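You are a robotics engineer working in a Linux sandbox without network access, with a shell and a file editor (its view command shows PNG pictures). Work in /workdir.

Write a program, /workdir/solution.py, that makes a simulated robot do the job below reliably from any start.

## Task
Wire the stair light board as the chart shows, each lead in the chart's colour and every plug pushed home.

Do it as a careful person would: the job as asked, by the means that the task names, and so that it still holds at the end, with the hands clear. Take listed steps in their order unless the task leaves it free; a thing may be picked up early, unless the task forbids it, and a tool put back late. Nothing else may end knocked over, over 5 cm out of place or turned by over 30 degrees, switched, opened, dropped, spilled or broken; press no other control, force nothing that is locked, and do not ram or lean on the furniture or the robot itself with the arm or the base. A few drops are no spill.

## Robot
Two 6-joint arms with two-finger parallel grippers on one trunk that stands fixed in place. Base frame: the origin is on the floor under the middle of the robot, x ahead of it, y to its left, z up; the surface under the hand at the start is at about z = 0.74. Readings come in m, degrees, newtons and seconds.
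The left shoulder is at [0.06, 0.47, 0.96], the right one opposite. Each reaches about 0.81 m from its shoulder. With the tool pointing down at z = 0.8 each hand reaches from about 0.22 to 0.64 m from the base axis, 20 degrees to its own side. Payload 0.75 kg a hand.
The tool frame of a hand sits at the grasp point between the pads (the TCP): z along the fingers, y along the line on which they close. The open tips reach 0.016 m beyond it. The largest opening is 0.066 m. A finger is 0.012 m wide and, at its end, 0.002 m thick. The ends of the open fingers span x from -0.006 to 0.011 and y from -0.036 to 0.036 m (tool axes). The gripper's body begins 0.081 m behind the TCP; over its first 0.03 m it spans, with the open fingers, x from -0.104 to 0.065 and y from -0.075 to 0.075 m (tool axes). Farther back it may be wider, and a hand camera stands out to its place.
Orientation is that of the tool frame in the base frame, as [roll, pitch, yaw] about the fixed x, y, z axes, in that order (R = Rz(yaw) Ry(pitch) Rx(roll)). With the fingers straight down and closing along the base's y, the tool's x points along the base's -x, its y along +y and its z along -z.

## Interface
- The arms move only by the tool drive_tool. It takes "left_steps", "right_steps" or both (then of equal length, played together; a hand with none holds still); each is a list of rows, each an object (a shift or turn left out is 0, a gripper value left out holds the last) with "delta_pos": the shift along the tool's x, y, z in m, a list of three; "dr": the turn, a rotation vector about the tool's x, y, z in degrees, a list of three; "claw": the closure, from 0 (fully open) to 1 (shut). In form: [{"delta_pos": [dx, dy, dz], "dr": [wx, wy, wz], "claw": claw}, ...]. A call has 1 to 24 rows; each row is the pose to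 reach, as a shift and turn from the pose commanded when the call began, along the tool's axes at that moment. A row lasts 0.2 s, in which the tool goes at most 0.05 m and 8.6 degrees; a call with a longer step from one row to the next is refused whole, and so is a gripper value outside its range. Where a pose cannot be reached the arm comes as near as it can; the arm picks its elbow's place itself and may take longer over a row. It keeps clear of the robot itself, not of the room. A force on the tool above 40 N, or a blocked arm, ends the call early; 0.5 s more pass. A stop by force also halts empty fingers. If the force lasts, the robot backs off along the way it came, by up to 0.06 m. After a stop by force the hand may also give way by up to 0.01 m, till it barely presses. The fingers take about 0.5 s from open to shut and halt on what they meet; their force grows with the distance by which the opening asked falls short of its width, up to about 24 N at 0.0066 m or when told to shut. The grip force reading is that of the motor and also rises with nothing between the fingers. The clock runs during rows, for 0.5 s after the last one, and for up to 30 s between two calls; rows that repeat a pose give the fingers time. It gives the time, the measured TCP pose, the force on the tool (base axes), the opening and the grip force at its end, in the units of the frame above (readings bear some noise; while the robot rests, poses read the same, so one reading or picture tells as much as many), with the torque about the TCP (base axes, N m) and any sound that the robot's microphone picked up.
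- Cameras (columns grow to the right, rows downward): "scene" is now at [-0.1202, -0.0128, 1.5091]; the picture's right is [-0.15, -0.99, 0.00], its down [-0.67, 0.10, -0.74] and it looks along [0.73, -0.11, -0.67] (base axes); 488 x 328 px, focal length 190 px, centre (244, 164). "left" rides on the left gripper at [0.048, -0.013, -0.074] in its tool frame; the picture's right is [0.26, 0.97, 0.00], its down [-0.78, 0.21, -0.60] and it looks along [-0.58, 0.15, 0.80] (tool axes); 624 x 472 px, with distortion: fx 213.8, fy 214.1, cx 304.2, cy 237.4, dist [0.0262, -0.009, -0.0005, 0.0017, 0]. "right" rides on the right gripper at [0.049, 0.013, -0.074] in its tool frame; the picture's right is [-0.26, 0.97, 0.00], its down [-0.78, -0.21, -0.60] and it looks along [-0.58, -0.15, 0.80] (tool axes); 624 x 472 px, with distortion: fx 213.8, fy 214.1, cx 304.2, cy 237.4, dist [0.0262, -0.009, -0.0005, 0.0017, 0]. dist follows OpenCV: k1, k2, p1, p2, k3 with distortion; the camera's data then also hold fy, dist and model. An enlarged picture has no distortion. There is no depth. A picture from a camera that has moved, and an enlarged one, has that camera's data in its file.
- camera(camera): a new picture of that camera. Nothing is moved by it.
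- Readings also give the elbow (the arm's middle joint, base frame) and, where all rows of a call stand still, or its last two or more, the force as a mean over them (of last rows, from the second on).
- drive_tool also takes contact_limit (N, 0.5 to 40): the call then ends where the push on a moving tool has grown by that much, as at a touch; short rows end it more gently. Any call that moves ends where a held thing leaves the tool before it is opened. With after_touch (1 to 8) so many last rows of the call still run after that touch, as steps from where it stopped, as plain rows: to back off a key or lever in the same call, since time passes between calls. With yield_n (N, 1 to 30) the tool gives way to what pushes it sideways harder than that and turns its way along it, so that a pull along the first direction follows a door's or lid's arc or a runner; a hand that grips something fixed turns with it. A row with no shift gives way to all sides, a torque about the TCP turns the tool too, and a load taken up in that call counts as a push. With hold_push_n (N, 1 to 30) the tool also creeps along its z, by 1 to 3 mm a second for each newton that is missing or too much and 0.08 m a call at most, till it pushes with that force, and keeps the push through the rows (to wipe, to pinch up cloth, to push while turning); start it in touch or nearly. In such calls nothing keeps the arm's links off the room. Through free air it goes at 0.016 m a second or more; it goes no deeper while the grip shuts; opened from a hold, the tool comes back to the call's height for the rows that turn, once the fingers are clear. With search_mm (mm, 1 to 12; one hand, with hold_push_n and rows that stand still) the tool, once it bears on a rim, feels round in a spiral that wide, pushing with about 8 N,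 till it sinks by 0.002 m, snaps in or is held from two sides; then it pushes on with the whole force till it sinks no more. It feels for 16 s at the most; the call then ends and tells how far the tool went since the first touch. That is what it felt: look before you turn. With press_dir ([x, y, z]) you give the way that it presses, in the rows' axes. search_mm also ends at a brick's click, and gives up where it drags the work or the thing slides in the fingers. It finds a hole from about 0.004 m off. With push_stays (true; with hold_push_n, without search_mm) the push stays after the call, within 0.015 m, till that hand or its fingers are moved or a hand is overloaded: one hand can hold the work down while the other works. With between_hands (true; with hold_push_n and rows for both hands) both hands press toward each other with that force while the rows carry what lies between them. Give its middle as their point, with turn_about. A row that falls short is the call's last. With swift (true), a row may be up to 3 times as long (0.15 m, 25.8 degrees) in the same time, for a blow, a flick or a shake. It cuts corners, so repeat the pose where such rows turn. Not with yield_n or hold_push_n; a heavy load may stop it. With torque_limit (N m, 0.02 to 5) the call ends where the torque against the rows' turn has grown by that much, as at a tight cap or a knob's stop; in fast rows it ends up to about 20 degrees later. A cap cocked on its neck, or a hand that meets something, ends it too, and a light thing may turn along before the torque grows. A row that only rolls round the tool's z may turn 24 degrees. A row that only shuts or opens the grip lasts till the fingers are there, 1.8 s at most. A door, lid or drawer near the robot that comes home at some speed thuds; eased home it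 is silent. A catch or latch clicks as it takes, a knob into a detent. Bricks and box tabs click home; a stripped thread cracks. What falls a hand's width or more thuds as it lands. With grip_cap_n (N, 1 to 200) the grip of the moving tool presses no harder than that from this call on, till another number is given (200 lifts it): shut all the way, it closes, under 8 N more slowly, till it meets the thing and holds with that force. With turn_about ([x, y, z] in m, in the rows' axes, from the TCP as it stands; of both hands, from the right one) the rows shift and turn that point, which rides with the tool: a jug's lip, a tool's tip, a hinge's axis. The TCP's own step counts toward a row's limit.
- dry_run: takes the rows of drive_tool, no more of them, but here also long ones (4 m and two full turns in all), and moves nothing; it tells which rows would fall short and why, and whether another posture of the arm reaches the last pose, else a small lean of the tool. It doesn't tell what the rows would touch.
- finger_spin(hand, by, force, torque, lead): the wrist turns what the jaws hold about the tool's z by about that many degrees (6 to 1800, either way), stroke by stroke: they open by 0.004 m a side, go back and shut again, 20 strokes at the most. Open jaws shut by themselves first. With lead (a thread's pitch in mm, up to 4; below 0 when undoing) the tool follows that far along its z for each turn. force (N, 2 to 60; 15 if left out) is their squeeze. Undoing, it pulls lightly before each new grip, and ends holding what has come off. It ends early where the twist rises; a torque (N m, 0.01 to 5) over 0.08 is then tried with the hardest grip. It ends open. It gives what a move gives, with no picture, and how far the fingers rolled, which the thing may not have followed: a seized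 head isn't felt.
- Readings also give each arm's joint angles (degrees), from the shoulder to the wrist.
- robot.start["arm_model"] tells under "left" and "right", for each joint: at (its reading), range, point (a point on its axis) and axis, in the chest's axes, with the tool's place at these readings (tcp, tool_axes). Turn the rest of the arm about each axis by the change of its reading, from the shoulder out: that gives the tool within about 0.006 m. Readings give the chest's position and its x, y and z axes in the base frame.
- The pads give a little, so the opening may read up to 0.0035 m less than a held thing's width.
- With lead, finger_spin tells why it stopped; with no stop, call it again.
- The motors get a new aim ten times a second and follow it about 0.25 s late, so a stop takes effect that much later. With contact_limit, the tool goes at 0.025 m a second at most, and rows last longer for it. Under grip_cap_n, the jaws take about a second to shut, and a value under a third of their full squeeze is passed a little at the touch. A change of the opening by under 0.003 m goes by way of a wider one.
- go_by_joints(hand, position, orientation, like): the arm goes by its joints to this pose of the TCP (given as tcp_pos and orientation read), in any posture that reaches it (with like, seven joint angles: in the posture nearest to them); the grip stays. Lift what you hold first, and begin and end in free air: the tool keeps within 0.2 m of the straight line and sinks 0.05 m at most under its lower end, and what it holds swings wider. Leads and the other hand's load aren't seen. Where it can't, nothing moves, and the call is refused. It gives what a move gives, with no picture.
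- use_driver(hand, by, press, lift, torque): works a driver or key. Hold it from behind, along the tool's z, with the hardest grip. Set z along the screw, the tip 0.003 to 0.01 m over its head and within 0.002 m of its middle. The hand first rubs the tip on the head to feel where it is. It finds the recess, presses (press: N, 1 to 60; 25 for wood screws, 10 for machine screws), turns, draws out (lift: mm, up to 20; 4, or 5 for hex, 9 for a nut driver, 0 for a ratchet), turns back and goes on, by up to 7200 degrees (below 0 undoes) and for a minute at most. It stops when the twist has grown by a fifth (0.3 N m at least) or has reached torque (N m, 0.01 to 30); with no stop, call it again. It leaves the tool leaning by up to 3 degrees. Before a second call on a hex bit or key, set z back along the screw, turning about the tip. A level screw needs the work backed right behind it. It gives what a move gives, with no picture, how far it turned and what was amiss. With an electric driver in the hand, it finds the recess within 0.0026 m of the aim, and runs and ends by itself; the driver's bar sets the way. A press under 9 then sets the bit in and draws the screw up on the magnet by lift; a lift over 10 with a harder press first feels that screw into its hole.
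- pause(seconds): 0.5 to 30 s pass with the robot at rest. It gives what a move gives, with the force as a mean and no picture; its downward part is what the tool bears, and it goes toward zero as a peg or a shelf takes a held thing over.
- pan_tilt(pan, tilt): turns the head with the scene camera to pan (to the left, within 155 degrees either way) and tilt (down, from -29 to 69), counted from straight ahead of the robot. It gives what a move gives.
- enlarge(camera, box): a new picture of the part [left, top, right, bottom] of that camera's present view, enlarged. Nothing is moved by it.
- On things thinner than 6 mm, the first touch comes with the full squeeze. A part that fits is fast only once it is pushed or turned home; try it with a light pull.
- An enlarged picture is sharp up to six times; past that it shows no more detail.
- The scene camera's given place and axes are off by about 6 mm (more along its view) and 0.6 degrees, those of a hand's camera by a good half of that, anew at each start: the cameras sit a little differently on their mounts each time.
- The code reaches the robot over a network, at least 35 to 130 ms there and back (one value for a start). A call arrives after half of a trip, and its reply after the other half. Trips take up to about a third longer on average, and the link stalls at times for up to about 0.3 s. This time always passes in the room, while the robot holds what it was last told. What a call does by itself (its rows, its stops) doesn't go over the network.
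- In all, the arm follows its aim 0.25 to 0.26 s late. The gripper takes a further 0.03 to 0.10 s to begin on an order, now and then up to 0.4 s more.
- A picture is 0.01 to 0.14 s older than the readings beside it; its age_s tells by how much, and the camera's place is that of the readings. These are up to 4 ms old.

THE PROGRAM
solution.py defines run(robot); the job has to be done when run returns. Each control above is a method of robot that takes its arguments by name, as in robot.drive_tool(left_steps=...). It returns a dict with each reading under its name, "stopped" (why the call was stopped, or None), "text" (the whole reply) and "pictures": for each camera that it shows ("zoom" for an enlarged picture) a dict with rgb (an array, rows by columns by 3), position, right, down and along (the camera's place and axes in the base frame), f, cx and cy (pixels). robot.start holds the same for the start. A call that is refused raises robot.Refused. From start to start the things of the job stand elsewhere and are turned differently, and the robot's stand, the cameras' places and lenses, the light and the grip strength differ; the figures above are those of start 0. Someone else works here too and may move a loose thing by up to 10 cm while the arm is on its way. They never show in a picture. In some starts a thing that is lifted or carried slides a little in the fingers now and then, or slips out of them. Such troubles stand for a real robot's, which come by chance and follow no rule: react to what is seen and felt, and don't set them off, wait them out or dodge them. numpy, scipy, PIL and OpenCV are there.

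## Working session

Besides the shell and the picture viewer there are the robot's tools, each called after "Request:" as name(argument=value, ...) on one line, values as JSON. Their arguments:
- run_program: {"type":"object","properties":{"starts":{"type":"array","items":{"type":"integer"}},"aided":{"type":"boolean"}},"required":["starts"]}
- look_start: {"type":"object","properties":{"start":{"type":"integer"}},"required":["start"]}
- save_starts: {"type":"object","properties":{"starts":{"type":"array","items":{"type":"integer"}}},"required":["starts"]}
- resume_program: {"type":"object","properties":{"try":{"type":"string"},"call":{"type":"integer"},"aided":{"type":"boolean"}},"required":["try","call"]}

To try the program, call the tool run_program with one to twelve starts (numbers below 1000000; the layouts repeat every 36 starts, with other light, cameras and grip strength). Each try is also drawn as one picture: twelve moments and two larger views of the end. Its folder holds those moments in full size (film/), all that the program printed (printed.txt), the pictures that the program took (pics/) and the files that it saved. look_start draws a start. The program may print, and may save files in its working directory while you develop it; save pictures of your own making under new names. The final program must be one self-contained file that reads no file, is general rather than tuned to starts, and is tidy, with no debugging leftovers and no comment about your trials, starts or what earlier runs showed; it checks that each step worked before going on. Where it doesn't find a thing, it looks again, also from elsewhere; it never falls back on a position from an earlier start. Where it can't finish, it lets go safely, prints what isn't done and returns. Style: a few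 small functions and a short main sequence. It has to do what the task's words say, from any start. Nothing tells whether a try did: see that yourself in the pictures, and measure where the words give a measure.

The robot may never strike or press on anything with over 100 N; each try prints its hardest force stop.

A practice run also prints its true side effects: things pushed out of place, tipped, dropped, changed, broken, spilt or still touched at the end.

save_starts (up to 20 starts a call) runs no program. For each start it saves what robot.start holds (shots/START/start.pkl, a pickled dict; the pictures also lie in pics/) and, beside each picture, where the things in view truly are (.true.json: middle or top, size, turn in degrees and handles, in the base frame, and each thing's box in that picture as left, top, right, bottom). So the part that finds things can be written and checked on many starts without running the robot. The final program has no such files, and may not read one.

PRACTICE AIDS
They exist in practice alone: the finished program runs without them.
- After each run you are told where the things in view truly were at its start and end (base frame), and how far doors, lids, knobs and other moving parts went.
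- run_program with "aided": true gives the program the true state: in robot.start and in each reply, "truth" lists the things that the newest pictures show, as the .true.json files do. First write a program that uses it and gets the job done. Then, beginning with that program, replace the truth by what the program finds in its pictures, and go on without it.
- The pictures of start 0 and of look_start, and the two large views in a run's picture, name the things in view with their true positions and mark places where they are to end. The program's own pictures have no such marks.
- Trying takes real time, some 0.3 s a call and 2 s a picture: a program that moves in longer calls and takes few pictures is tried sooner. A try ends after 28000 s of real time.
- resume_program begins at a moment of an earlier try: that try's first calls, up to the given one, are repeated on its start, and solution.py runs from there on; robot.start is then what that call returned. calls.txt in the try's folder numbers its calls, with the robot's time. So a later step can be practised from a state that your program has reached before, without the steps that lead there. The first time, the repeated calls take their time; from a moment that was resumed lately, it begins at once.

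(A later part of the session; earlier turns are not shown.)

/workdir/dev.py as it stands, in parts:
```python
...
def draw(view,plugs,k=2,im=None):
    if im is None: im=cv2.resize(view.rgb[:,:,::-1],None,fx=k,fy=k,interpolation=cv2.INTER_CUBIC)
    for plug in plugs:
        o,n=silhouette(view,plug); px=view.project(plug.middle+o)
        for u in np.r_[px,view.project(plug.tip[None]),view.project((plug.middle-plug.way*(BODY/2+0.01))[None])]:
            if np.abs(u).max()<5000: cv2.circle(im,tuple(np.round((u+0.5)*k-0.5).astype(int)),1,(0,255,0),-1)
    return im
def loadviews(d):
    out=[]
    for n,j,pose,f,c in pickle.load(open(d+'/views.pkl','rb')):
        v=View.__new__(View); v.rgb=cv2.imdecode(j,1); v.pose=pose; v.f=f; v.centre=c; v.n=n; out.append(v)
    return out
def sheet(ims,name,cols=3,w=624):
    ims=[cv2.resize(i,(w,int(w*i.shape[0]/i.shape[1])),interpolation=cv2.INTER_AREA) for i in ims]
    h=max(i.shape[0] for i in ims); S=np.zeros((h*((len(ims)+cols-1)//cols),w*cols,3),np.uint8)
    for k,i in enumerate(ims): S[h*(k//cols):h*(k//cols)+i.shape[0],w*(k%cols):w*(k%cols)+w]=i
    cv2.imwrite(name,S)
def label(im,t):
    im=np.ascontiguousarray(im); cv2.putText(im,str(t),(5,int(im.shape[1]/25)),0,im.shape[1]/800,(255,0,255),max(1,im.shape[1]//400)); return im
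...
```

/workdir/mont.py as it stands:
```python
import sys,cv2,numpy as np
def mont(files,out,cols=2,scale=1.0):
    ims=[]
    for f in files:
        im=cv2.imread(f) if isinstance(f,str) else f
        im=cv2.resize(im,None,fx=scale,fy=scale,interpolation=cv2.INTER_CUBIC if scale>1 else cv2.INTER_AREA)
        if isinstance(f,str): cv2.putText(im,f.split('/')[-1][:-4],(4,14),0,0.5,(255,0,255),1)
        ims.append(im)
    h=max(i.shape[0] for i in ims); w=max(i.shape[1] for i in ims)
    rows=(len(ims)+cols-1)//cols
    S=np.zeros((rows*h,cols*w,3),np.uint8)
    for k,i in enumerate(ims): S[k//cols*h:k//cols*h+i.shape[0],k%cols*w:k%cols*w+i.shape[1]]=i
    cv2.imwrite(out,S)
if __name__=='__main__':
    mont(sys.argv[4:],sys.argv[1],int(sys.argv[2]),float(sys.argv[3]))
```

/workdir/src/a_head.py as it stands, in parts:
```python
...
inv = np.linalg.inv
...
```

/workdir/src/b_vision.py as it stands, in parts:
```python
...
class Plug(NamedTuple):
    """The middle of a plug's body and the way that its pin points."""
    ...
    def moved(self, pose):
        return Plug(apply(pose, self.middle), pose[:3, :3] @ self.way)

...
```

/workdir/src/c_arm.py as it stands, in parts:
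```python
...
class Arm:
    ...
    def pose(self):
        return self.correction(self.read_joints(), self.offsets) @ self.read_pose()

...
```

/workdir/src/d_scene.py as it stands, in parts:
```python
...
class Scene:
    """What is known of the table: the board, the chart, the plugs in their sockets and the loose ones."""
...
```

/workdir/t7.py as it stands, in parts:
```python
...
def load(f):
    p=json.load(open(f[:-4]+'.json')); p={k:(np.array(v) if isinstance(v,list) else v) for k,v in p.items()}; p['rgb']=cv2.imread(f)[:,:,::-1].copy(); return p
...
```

Request:
run_program(starts=[6], aided=true)

```text
start 6: the program ran to its end; ended at 871 s after 696 calls; force stops 1, the hardest at 48 N; side effects: none; picture: runs/017_start6/film.png
truly, at the start (base frame, m): red lead middle [0.453, 0.177, 0.743]; red plug middle [0.387, 0.224, 0.746], turned -118.0 degrees; red plug middle [0.368, 0.187, 0.746], turned -118.0 degrees; red lead middle [0.461, -0.352, 0.743]; red plug middle [0.385, -0.316, 0.746], turned -101.0 degrees; red plug middle [0.377, -0.357, 0.746], turned -101.0 degrees; yellow lead middle [0.531, 0.29, 0.743]; yellow plug middle [0.457, 0.328, 0.746], turned -102.0 degrees; yellow plug middle [0.448, 0.287, 0.746], turned -102.0 degrees; yellow lead middle [0.381, -0.285, 0.743]; yellow plug middle [0.302, -0.261, 0.746], turned -95.0 degrees; yellow plug middle [0.298, -0.303, 0.746], turned -95.0 degrees; red lead middle [0.558, 0.443, 0.743]; blue lead middle [0.554, -0.483, 0.743]; blue plug middle [0.477, -0.449, 0.746], turned -128.0 degrees; wiring board middle [0.378, -0.033, 0.767], turned -89.0 degrees
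truly, at the end (base frame, m): red lead middle [0.453, 0.177, 0.743]; red plug middle [0.387, 0.224, 0.746], turned -118.0 degrees; red plug middle [0.368, 0.187, 0.746], turned -118.0 degrees; red lead middle [0.38, -0.119, 0.812]; red plug middle [0.332, -0.178, 0.782], turned -162.0 degrees; red plug middle [0.402, -0.163, 0.789], turned -56.0 degrees; yellow lead middle [0.503, -0.03, 0.845]; yellow plug middle [0.47, 0.026, 0.789], turned -128.0 degrees; yellow plug middle [0.471, -0.09, 0.789], turned -3.0 degrees; yellow lead middle [0.456, -0.032, 0.842]; yellow plug middle [0.422, 0.026, 0.789], turned 177.0 degrees; yellow plug middle [0.423, -0.09, 0.789], turned -52.0 degrees; red lead middle [0.376, 0.071, 0.841]; blue lead middle [0.554, -0.483, 0.743]; blue plug middle [0.503, -0.416, 0.746], turned -128.0 degrees; blue plug middle [0.477, -0.449, 0.746], turned -128.0 degrees
left: 3
3 troubles 696 calls 2070 s
```

```bash
cd /workdir && grep -v '] push ' runs/017_start6/notes.txt
```

```text
[40] calibrated 17 0.2620855602864072 [ 0.383  -0.034   0.7765] -89.10362245463794 {'left': (array([-0.83, -0.37,  0.24,  2.07, -1.02,  1.49]), array([ 1.2, -1.2,  6.9])), 'right': (array([ 0.61,  0.23, -0.27, -1.67, -1.03,  1.01]), array([-3.7, -3.1, -4.7]))}
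[44] snap 12 loose 0 standing 0 home t 59.1
[44] PLAN 2.0 left [0.465 0.327 0.746] th70 g0 (0.4) -> downstairs 1 b50 sw0 (1.2) L[79. 10.]
[47] locate [-2.1  0.3 -0.7] [-0.98  0.2   0.01] 0.94 TRUE d[ 3. -0. -1.] z0.746 tilt 90/90
[49] locate [ 0.3 -0.1  0.7] [-0.98  0.2  -0.  ] 0.91 TRUE d[ 4. -1.  0.] z0.746 tilt 90/90
[53] at grasp [-0.6 -0.3  0.2]
[54] gripped 0.0106 [ 6.7 -0.  14.4] th 70 piv [ 5.2 -2.2]
[61] held [ 8.1 -0.7 10.1] th 55 piv [4.3 3.5] 0.61 9 TRUE d[3. 0. 1.] z0.818 tilt 20/5
[61] socket [ 0.4 -0.4 -0. ] 1.0 tip [ 2.  -3.2 16.7]
[64] held [ 8.8 -0.9  8. ] th 45 piv [2.6 6.2] 0.59 9 TRUE d[2. 1. 3.] z0.806 tilt 20/5
[64] socket [-0.1 -0.1  0.1] 0.92 tip [ 2.4 -2.3  5.7]
[68] stood [0.3 0.2 3.3] 5.0
[75] held [ 7.1 -0.5 13.9] th 71 piv [ 5.4 -1.8] 0.88 4 TRUE d[ 5. -2. -0.] z0.800 tilt 25/25
[75] pushed False 0.1
[85] held [ 8.7 -0.8  9.7] th 51 piv [4.4 4.5] 0.62 9 TRUE d[3. 1. 1.] z0.817 tilt 20/1
[85] socket [ 0.1  0.4 -0.1] 1.0 tip [ 4.4 -4.4 15.6]
[90] held [10.  -1.   7.6] th 41 piv [2.6 7.6] 0.56 9 TRUE d[1. 2. 2.] z0.806 tilt 21/10
[90] socket [-0.1  0.1  0.2] 0.92 tip [ 2.7 -1.6  5. ]
[101] held [ 9.2 -0.7 12.9] th 73 piv [ 7.1 -0.4] 0.59 9 TRUE d[ 4. -0. -2.] z0.800 tilt 27/23
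[101] stood [-2.6  2.5 -2.5] 23.0
[110] held [ 7.9 -0.6  9.9] th 65 piv [4.6 2.9] 0.62 9 TRUE d[ 3. -0.  2.] z0.818 tilt 27/15
[110] socket [-0.2 -0.3 -0.2] 1.0 tip [ 1.7 -1.6 17.7]
[115] held [ 7.1 -0.6 13.3] th 78 piv [ 5.1 -1.8] 0.96 2 TRUE d[ 5. -1. -0.] z0.805 tilt 27/28
[115] socket [-0.   0.1 -0. ] 0.93 tip [-2.3  2.4  5.3]
[128] held [ 7.  -0.5 13.2] th 77 piv [ 5.  -1.6] 0.92 2 TRUE d[ 5. -2.  0.] z0.800 tilt 26/27
[128] stood [-9.8 12.6 -0.2] 27.0
[137] held [ 6.9 -0.5 13.5] th 77 piv [ 5. -2.] 0.96 1 TRUE d[ 5. -1. -0.] z0.816 tilt 26/27
[137] socket [ 0.2  0.1 -0.1] 1.0 tip [-0.4 -0.2 16.2]
[142] held [ 7.  -0.5 13.3] th 77 piv [ 5.  -1.7] 0.94 1 TRUE d[ 6. -2.  0.] z0.804 tilt 26/27
[142] socket [-0.2 -0.4  0.1] 0.93 tip [-0.3  0.1  4.4]
[153] held [ 3.1 -0.5 14. ] th 49 piv [ 2.7 -2.2] 0.89 1 TRUE d[ 5. -2. -0.] z0.798 tilt 4/1
[153] stood [-0.2 -0.4 -4.9] 1.0
[159] HEARD snap
[161] held [ 4.1 -0.6 12.1] th 43 piv [2.2 0.1] 0.8 1 TRUE d[ 4. -0. -0.] z0.789 tilt 1/6
[161] pushed True 13.6
[168] snap 11 loose 1 standing 1 home t 216.6
[168] LANDED (array([22. , 49.4,  6. ]), np.float64(106.6), np.float64(52.0))
[168] PLAN 2.1 right [ 0.416 -0.064  0.783] th80 g0 (0.9) -> upstairs 1 b55 sw0 (0.5)
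[172] locate [-2.3 -1.  -2.8] [-0.99 -0.14 -0.01] 0.92 TRUE d[ 4. -1. -2.] z0.782 tilt 90/89
[174] locate [0.  0.  1.7] [-0.99 -0.14 -0.01] 0.91 TRUE d[ 4. -1. -1.] z0.782 tilt 90/89
[177] at grasp [ 0.3 -0.   0.5]
[178] gripped 0.0108 [ 6.7 -0.  12.1] th 80 piv [ 4.4 -0.9]
[183] held [ 6.7 -0.7 12.7] th 81 piv [ 4.5 -1.5] 0.98 1 TRUE d[ 6.  0. -0.] z0.816 tilt 26/26
[183] socket [-0.4  0.1 -0.9] 1.0 tip [ 0.9 -0.2 16.5]
[185] held [ 6.8 -0.6 12.3] th 81 piv [ 4.5 -1.2] 0.98 1 TRUE d[ 6. -0. -0.] z0.804 tilt 26/26
[185] socket [ 0.1 -0.6  0. ] 0.98 tip [-0.8  0.7  5.1]
[199] held [ 6.7 -0.7 12.3] th 81 piv [ 4.4 -1.1] 0.98 1 TRUE d[ 6. -1. -0.] z0.800 tilt 26/26
[199] stood [-10.5 -10.5   0.7] 26.0
[208] held [ 6.6 -0.7 12.5] th 81 piv [ 4.4 -1.3] 0.98 1 TRUE d[ 6. -1. -1.] z0.815 tilt 27/26
[208] socket [-0.   0.1  0.1] 1.0 tip [-0.3  0.7 15.3]
[213] held [ 6.7 -0.7 12.3] th 81 piv [ 4.4 -1.1] 0.94 1 TRUE d[ 5. -0. -0.] z0.803 tilt 26/26
[213] socket [0.1 0.1 0. ] 0.95 tip [-2.  -0.1  3.6]
[225] held [ 3.5 -0.5 12.2] th 49 piv [ 1.9 -0.7] 0.95 1 TRUE d[ 5. -1. -1.] z0.796 tilt 5/6
[225] stood [ 0.3  0.9 -5.9] 6.0
[231] HEARD snap
[233] held [ 3.6 -0.5 12.1] th 50 piv [ 1.8 -0.5] 0.9 1 TRUE d[ 5. -0.  0.] z0.788 tilt 1/0
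[233] pushed True 13.5
[240] snap 10 loose 2 standing 2 home t 294.6
[240] PLAN 1.8 right [ 0.309 -0.305  0.746] th60 g0 (0.5) -> upstairs 2 b45 sw0 (1.0) L[-82. -34.]
[243] locate [-3.9  0.3 -2.9] [-1.    0.08  0.  ] 0.94 TRUE d[ 4. -1. -3.] z0.746 tilt 90/90
[245] locate [ 1.2 -0.1  1.8] [-1.    0.08 -0.01] 0.88 TRUE d[ 6. -1. -1.] z0.746 tilt 90/90
[252] at grasp [ 0.   0.6 -1. ]
[253] gripped 0.0103 [ 5.1 -0.  17.2] th 60 piv [ 5.6 -4.5]
[261] held [ 5.6 -0.7 17.6] th 64 piv [ 5.9 -5. ] 0.96 1 TRUE d[5. 1. 0.] z0.817 tilt 16/18
[261] socket [-0.9  1.  -0.6] 1.0 tip [ 1.1 -2.6 16.5]
[266] held [ 5.9 -0.7 16.5] th 60 piv [ 5.9 -3.5] 0.82 9 TRUE d[ 5. -0.  0.] z0.807 tilt 16/15
[266] socket [ 0.3 -0.6 -0.1] 1.0 tip [0.4 2.4 6.3]
[278] held [ 1.6 -0.7 16.4] th 54 piv [ 2.8 -5.2] 0.79 1 TRUE d[ 6.  0. -0.] z0.802 tilt 5/9
[278] stood [-2.  -3.6  0.2] 9.0
[286] held [ 1.6 -0.7 16.4] th 54 piv [ 2.7 -5.4] 0.78 2 TRUE d[ 5.  1. -0.] z0.817 tilt 5/10
[286] socket [ 0.2  0.3 -0. ] 1.0 tip [-1.7 -1.8 15.4]
[291] held [ 1.6 -0.7 16.5] th 54 piv [ 2.8 -5.4] 0.81 1 TRUE d[6. 1. 0.] z0.806 tilt 5/9
[291] socket [ 0.1 -0.4  0.1] 0.97 tip [ 0.2 -0.2  4.6]
[302] held [ 1.6 -0.7 16.5] th 53 piv [ 2.9 -5.3] 0.84 1 TRUE d[ 6. -0. -1.] z0.802 tilt 4/7
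[302] stood [-1.1 -1.3 -0.6] 7.0
[308] HEARD snap
[310] held [ 1.8 -0.7 16. ] th 54 piv [ 2.7 -4.9] 0.85 1 TRUE d[ 6.  0. -1.] z0.789 tilt 1/1
[310] pushed True 13.6
[317] snap 9 loose 3 standing 3 home t 386.8
[317] LANDED (array([ 23.2, -49.4,   6. ]), np.float64(105.9), np.float64(48.0))
[317] PLAN 2.4 left [ 0.371 -0.002  0.783] th90 g0 (0.5) -> downstairs 2 b55 sw0 (0.5)
[321] locate [-2.1  0.2 -2.1] [-0.98  0.2  -0.01] 0.92 TRUE d[ 4. -1. -2.] z0.782 tilt 90/89
[323] locate [-0.2  0.2  1.5] [-0.98  0.2  -0.02] 0.93 TRUE d[ 4. -1. -0.] z0.782 tilt 90/89
[327] at grasp [ 0.6  0.2 -0.5]
[328] gripped 0.0105 [ 6.9 -0.  10.8] th 90 piv [ 4.4 -0.3]
[332] held [ 6.6 -0.6 11.5] th 90 piv [ 4.1 -1. ] 1.0 1 TRUE d[ 5. -2. -0.] z0.814 tilt 36/35
[332] socket [-0.5 -0.7  0. ] 1.0 tip [ 1.  -0.4 15.7]
[337] held [ 6.6 -0.6 11.4] th 90 piv [ 4.1 -0.9] 1.0 1 TRUE d[ 5. -2.  0.] z0.801 tilt 36/35
[337] socket [ 0.1 -0.1 -0. ] 0.95 tip [-2.3 -0.6  3.6]
[351] held [ 2.1 -0.6 11.6] th 51 piv [ 0.4 -1.1] 0.93 1 TRUE d[ 4. -2.  0.] z0.798 tilt 4/4
[351] stood [-0.2 -0.1 -4.5] 4.0
[357] HEARD snap
[359] held [ 2.2 -0.6 11.6] th 52 piv [ 0.4 -1. ] 0.95 1 TRUE d[ 5. -1.  1.] z0.788 tilt 0/0
[359] pushed True 14.0
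[366] snap 8 loose 4 standing 4 home t 444.3
[366] PLAN 2.4 left [0.482 0.439 0.746] th70 g0 (0.4) -> downstairs COM b50 sw0 (1.5) L[  7. -60.]
[369] locate [-2.2 -0.9 -0.4] [-0.95 -0.32  0.  ] 0.94 TRUE d[ 3. -0. -0.] z0.746 tilt 90/90
[371] locate [ 0.5 -0.2  0.7] [-0.95 -0.32 -0.  ] 0.91 TRUE d[ 4. -0.  0.] z0.746 tilt 90/90
[373] at grasp [-0.1  0.5 -0. ]
[374] gripped 0.0108 [ 6.6 -0.  14.4] th 70 piv [ 5.1 -2.2]
[383] held [ 6.7 -0.5 13.9] th 73 piv [ 5. -2.] 0.9 1 TRUE d[ 5. -2. -0.] z0.819 tilt 22/23
[383] socket [-0.  -0.7 -0.1] 1.0 tip [-1.2  0.6 18.3]
[388] held [ 6.5 -0.4 14.7] th 76 piv [ 4.9 -3.1] 0.98 1 TRUE d[ 5. -3.  0.] z0.805 tilt 22/26
[388] socket [-0.4  0.2  0.2] 0.95 tip [0.  1.3 4.8]
[402] held [ 2.8 -0.4 15.1] th 47 piv [ 3.4 -3.1] 0.76 1 TRUE d[ 5. -2. -1.] z0.798 tilt 7/3
[402] stood [ 0.  -0.1 -5.3] 3.0
[407] HEARD snap
[409] held [ 2.5 -0.2 15.8] th 51 piv [ 3.4 -4.2] 0.81 1 TRUE d[ 7. -3. -1.] z0.789 tilt 2/4
[409] pushed True 15.0
[416] snap 7 loose 5 standing 5 home t 511.4
[416] LANDED (array([16.6, 64.4,  6. ]), np.float64(97.8), np.float64(51.0))
[416] PLAN 2.1 left [0.34  0.022 0.783] th80 g0 (0.8) -> fuse OUT b50 sw0 (0.2)
[420] locate [-4.6 -0.4  1.5] [-0.95 -0.16 -0.28] 0.92 TRUE d[ 5. -1. -2.] z0.785 tilt 72/74
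[422] locate [ 0.1 -0.3  1.6] [-0.94 -0.16 -0.32] 0.93 TRUE d[ 5. -1. -0.] z0.785 tilt 72/72
[427] at grasp [1.3 0.5 2.2]
[428] gripped 0.0101 [ 6.  -0.  10.3] th 70 piv [3.2 1.4]
[433] held [ 5.5 -0.5 10.9] th 71 piv [2.9 0.6] 0.89 1 TRUE d[ 4. -2. -0.] z0.818 tilt 21/21
[433] socket [-0.1 -0.2 -0.5] 1.0 tip [ 0.3 -0.9 17.4]
[438] held [ 5.6 -0.5 10.6] th 71 piv [2.9 0.9] 0.9 1 TRUE d[ 5. -3. -0.] z0.810 tilt 20/20
[438] socket [-0.3 -0.1  0.1] 1.0 tip [ 1.1 -2.   8.7]
[450] held [ 3.1 -0.5 11.7] th 46 piv [ 1.2 -0.5] 0.95 1 TRUE d[ 5. -2. -1.] z0.798 tilt 5/3
[450] stood [ 0.6 -0.9 -5.3] 3.0
[455] HEARD snap
[457] held [ 3.1 -0.5 10.7] th 52 piv [0.6 0.2] 0.81 1 TRUE d[ 4. -3.  1.] z0.788 tilt 0/5
[457] pushed True 13.7
[464] snap 6 loose 6 standing 6 home t 569.7
[464] PLAN 2.3 right [ 0.388 -0.359  0.746] th60 g0 (0.6) -> upstairs COM b50 sw0 (1.6) L[-10. -56.]
[467] locate [-3.9  0.6 -2.9] [-0.98  0.18  0.01] 0.9 TRUE d[ 4. -1. -3.] z0.746 tilt 90/91
[469] locate [ 0.6 -0.2  1.7] [-0.98  0.18 -0.01] 0.88 TRUE d[ 5. -2. -1.] z0.746 tilt 90/90
[472] at grasp [ 0.  -0.3  0.5]
[473] gripped 0.0104 [ 4.5 -0.  15.2] th 60 piv [ 4. -3.]
[481] held [ 4.4 -0.7 16. ] th 64 piv [ 4.1 -4.1] 0.94 1 TRUE d[ 6.  0. -0.] z0.816 tilt 13/14
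[481] socket [-0.   0.  -0.7] 1.0 tip [-1.2 -1.9 15. ]
[486] held [ 4.4 -0.7 16. ] th 64 piv [ 4.2 -4.1] 0.96 1 TRUE d[ 6. -0. -0.] z0.808 tilt 13/13
[486] socket [-0.4  0.   0.1] 1.0 tip [ 1.6 -0.3  6.9]
[495] held [ 2.3 -0.7 16.3] th 44 piv [ 4.1 -4.2] 0.88 1 TRUE d[ 6.  0. -1.] z0.798 tilt 6/6
[495] stood [ 1.7  1.3 -4.2] 6.0
[500] HEARD snap
[502] held [ 1.8 -0.7 15.2] th 48 piv [ 2.6 -4. ] 0.79 1 TRUE d[ 6. -0. -1.] z0.789 tilt 1/4
[502] pushed True 13.5
[509] snap 5 loose 7 standing 7 home t 633.0
[509] LANDED (array([ 21.8, -43.2,   6. ]), np.float64(111.9), np.float64(36.0))
[509] PLAN 2.4 right [ 0.349 -0.068  0.783] th80 g0 (0.8) -> lamp L b50 sw0 (0.6)
[513] locate [-4.9  1.3  0.6] [-0.85  0.45 -0.27] 0.93 TRUE d[ 5. -1. -2.] z0.785 tilt 72/75
[515] locate [ 0.3 -0.   1.7] [-0.84  0.44 -0.31] 0.91 TRUE d[ 5. -1. -1.] z0.785 tilt 72/72
[522] at grasp [-0.1 -0.2  0.6]
[523] gripped 0.0108 [ 7.3 -0.  12. ] th 70 piv [5.  0.2]
[527] held [ 7.3 -0.7 12.7] th 72 piv [ 5.3 -0.6] 0.96 1 TRUE d[ 6.  1. -0.] z0.817 tilt 20/21
[527] socket [-0.5  0.3 -0.4] 1.0 tip [ 1.9 -0.5 16.6]
[532] held [ 7.6 -0.7 12.3] th 71 piv [ 5.4 -0. ] 0.96 1 TRUE d[ 7. -0. -0.] z0.806 tilt 21/21
[532] socket [ 0.4 -0.1 -0. ] 0.97 tip [-0.   0.2  5.4]
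[545] held [ 4.4 -0.5 10.4] th 28 piv [0.8 1.7] 0.77 5 TRUE d[ 6. -0. -1.] z0.799 tilt 12/22
[545] stood [ 3.8  3.8 -2.1] 22.0
[552] held [ 2.7 -0.8 11.8] th 39 piv [ 1.2 -0.7] 0.79 6 TRUE d[ 7.  1. -1.] z0.818 tilt 13/11
[552] socket [-0.   0.3 -0.3] 1.0 tip [-2.8 -3.3 16.1]
[557] held [ 5.4 -0.3  8.2] th 26 piv [-0.8  3.6] 0.8 6 TRUE d[ 4. -2.  0.] z0.809 tilt 13/24
[557] socket [ 0.  -0.1 -0.2] 1.0 tip [ 2.6  2.2 10.7]
[570] held [-0.8 -0.5  3.5] th 69 piv [-5.6  5.4] 0.76 2 TRUE d[ 3. -3.  1.] z0.802 tilt 8/19
[570] stood [-6.3 -6.5  2.8] 19.0
[578] held [-0.8 -0.6  3.4] th 69 piv [-5.6  5.5] 0.73 9 TRUE d[ 2. -3.  1.] z0.815 tilt 8/19
[578] socket [-0.1  0.2  0. ] 1.0 tip [ 0.8 -1.2 16. ]
[583] held [-0.8 -0.5  3.3] th 71 piv [-5.5  5.7] 0.71 9 TRUE d[ 3. -3.  1.] z0.806 tilt 7/20
[583] socket [-0.1 -0.5  0.3] 1.0 tip [ 1.2 -0.9  6.8]
[594] held [-8.8 -0.1 -3.5] th 49 piv [-17.7   3.2] 0.66 9 TRUE d[ 4. -1.  0.] z0.802 tilt 12/2
[594] stood [0.7 0.4 0.4] 2.0
[601] held [-11.    0.8  -5.4] th 60 piv [-19.6   7.1] 0.73 9 TRUE d[ 3. -3.  0.] z0.802 tilt 4/10
[601] pushed False -1.0
[609] held [-12.1   0.7  -3.9] th 54 piv [-20.3   2.9] 0.55 9 TRUE d[ 4. -1. -0.] z0.817 tilt 5/5
[609] socket [ 0.1  0.1 -0. ] 1.0 tip [ 4.1  3.5 15.2]
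[614] held [-15.    0.5   0.3] th 32 piv [-17.9  -9.4] 0.55 9 TRUE d[ 9.  3. -1.] z0.807 tilt 5/19
[614] socket [-0.3  0.3 -0. ] 1.0 tip [11.3 10.7  6.1]
[624] STOPPED stopped in row 1 (right hand): the force on the tool passed its limit at 48 N (the readings are from after the stop); the commanded pose is now the measured one
[624] TROUBLE stopped in row 1 (right hand): the force on the tool passed its limit at 48 N (the readings are from after the stop); the commanded pose is now the measured one
[634] snap 5 loose 7 standing 7 home t 789.0
[634] LANDED (array([  14.8, -158.7,    6. ]), np.float64(68.5), np.float64(42.0))
[634] PLAN 3.2 right [ 0.342 -0.184  0.783] th80 g0 (1.6) -> lamp L b50 sw0 (0.6)
[637] locate [ 1.4 -0.7 -1.9] [ 0.95 -0.32  0.01] 0.96 TRUE d[ 6. -1. -1.] z0.782 tilt 90/91
[640] locate [-0.3  0.4  1. ] [ 0.95 -0.32 -0.  ] 0.76 TRUE d[ 5. -1. -0.] z0.782 tilt 90/90
[645] at grasp [ 1.4 -1.3 -6. ]
[646] gripped 0.0107 [ 6.3  0.  18.1] th 80 piv [ 5.  -6.9]
[652] held [ 3.9 -1.  21.1] th 74 piv [ 4.3 -9.9] 0.67 9 TRUE d[ 6.  1. -1.] z0.817 tilt 24/24
[652] socket [-0.1 -0.  -0.6] 1.0 tip [ 6.1  4.  16.5]
[655] held [ 4.  -0.9 20.6] th 74 piv [ 4.3 -9.3] 0.69 9 TRUE d[ 6.  0. -1.] z0.805 tilt 24/24
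[655] socket [-0.4  0.1  0.1] 0.95 tip [ 0.3 -0.5  4.6]
[669] held [ 1.9 -0.6 22.6] th 34 piv [ 9.6 -7.3] 0.8 5 TRUE d[ 6. -0. -1.] z0.796 tilt 4/16
[669] stood [ 5.2  5.1 -5.8] 16.0
[677] held [ 0.6 -0.8 23.4] th 50 piv [  6.8 -11.2] 0.64 9 TRUE d[ 6.  0. -1.] z0.819 tilt 2/1
[677] socket [ 0.3  0.2 -0.5] 1.0 tip [-5.4 -4.5 16.8]
[682] held [ 1.5 -0.7 23.2] th 38 piv [ 9.5 -8.5] 0.78 5 TRUE d[ 6.  0. -1.] z0.807 tilt 2/12
[682] socket [-0.1 -0.2  0.1] 1.0 tip [4.9 3.3 5.1]
[692] STOPPED stopped in row 1 (right hand): the held thing left the tool; the commanded pose is now the measured one
[692] TROUBLE stopped in row 1 (right hand): the held thing left the tool; the commanded pose is now the measured one
[696] snap 5 loose 7 standing 7 home t 870.5
[696] LANDED (array([   9. , -151.4,    6. ]), np.float64(72.4), np.float64(167.0))
[696] PLAN NONE
[696] TROUBLE the other plug of the lead in upstairs COM cannot be picked up
```

View /workdir/runs/017_start6/film.png

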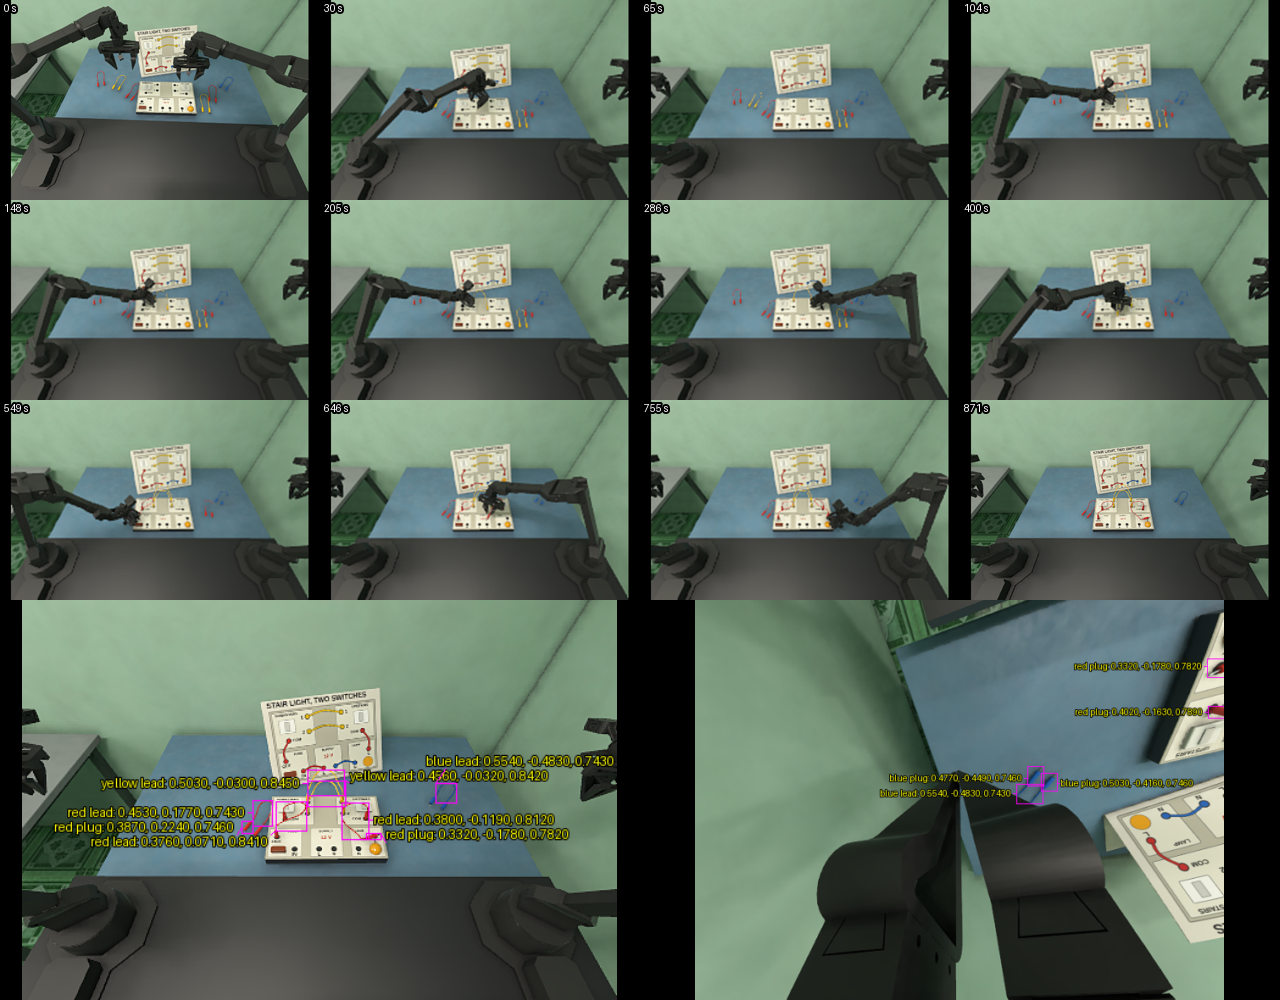

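```bash
cd /workdir && cat >> dev.py <<'E'
def loadrun(tag):
    d=sorted(glob.glob('/workdir/runs/'+tag+'*'))[0]
    L=pickle.load(open(d+'/log.pkl','rb')); S=pickle.load(open(d+'/snaps.pkl','rb')); V={v.n:v for v in loadviews(d)}
    return d,L,S,V
def rich(x):
    if isinstance(x, tuple): return tuple(map(rich, x[1])) if x[0] == 'tuple' else globals()[x[0]](*map(rich, x[1]))
    if isinstance(x, list): return [rich(y) for y in x]
    if isinstance(x, dict): return {k: rich(v) for k, v in x.items()}
    return x
def state(S,n=None):
    k=max([k for k in S if n is None or k<=n] or [min(S)]); st=rich(pickle.loads(S[k])); sc=Scene.__new__(Scene); sc.__dict__.update(st['scene']); return st,sc
def tool_of(st,L,v):
    h=L[v.n-1][1]['camera']; a=st['arms'][h]; return h,v.pose@inv(a['camera']@a['mount'])
E
cat > t12.py <<'E'
exec(open('dev.py').read())
import re
d,L,S,V=loadrun('017'); st,sc=state(S)
N=open(d+'/notes.txt').read(); ims=[]
for n in (61,64,75,101,545,552,570,594,652,669,682,640):
    v=V[n]; h,T=tool_of(st,L,v); m=re.search(r'\[%d\] held \[(.*?)\] th (\S+)'%n,N)
    ps=[]
    if m: th=np.radians(float(m[2])); ps=[Plug(np.array(m[1].split(),float)/1000,np.array([np.sin(th),0,np.cos(th)])).moved(T)]
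    ims.append(label(draw(v,ps,1),n))
sheet(ims,'v/a.png',4,480)
E
python3 t12.py; head -30 runs/017_start6/calls.txt | cut -c1-200; ls -l --time-style=full-iso runs/017_start6/pics | sed -n '2,12p;200,210p'; du -sh runs/017_start6
```

```text
1 2.4 s go_by_joints
2 4.8 s go_by_joints
3 6.1 s pan_tilt
4 6.2 s camera
5 6.3 s enlarge
6 10.0 s go_by_joints
7 10.1 s enlarge
8 12.4 s go_by_joints
9 12.6 s enlarge
10 15.3 s go_by_joints
11 15.4 s enlarge
12 18.8 s go_by_joints
13 19.0 s enlarge
14 21.1 s go_by_joints
15 21.2 s enlarge
16 24.6 s go_by_joints
17 24.8 s enlarge
18 27.0 s go_by_joints
19 27.2 s enlarge
20 30.1 s go_by_joints
21 30.2 s enlarge
22 33.3 s go_by_joints
23 35.7 s go_by_joints
24 35.9 s enlarge
25 38.2 s go_by_joints
26 38.4 s enlarge
27 41.1 s go_by_joints
28 41.3 s enlarge
29 44.7 s go_by_joints
30 44.8 s enlarge
-rw-r--r-- 1 agent agent    274 1970-01-01 00:00:00.000000000 +0000 000_left.json
-rw-r--r-- 1 agent agent 400468 1970-01-01 00:00:00.000000000 +0000 000_left.png
-rw-r--r-- 1 agent agent    279 1970-01-01 00:00:00.000000000 +0000 000_right.json
-rw-r--r-- 1 agent agent 382154 1970-01-01 00:00:00.000000000 +0000 000_right.png
-rw-r--r-- 1 agent agent    197 1970-01-01 00:00:00.000000000 +0000 000_scene.json
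-rw-r--r-- 1 agent agent 221932 1970-01-01 00:00:00.000000000 +0000 000_scene.png
-rw-r--r-- 1 agent agent    195 1970-01-01 00:00:00.000000000 +0000 005_scene.json
-rw-r--r-- 1 agent agent 207542 1970-01-01 00:00:00.000000000 +0000 005_scene.png
-rw-r--r-- 1 agent agent    195 1970-01-01 00:00:00.000000000 +0000 006_zoom.json
-rw-r--r-- 1 agent agent 219090 1970-01-01 00:00:00.000000000 +0000 006_zoom.png
-rw-r--r-- 1 agent agent    199 1970-01-01 00:00:00.000000000 +0000 008_zoom.json
-rw-r--r-- 1 agent agent    200 1970-01-01 00:00:00.000000000 +0000 517_zoom.json
-rw-r--r-- 1 agent agent 300181 1970-01-01 00:00:00.000000000 +0000 517_zoom.png
-rw-r--r-- 1 agent agent    195 1970-01-01 00:00:00.000000000 +0000 524_zoom.json
-rw-r--r-- 1 agent agent 210449 1970-01-01 00:00:00.000000000 +0000 524_zoom.png
-rw-r--r-- 1 agent agent    200 1970-01-01 00:00:00.000000000 +0000 529_zoom.json
-rw-r--r-- 1 agent agent 371879 1970-01-01 00:00:00.000000000 +0000 529_zoom.png
-rw-r--r-- 1 agent agent    199 1970-01-01 00:00:00.000000000 +0000 535_zoom.json
-rw-r--r-- 1 agent agent 360710 1970-01-01 00:00:00.000000000 +0000 535_zoom.png
-rw-r--r-- 1 agent agent    200 1970-01-01 00:00:00.000000000 +0000 544_zoom.json
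-rw-r--r-- 1 agent agent 358109 1970-01-01 00:00:00.000000000 +0000 544_zoom.png
-rw-r--r-- 1 agent agent    200 1970-01-01 00:00:00.000000000 +0000 551_zoom.json
59M	runs/017_start6
```

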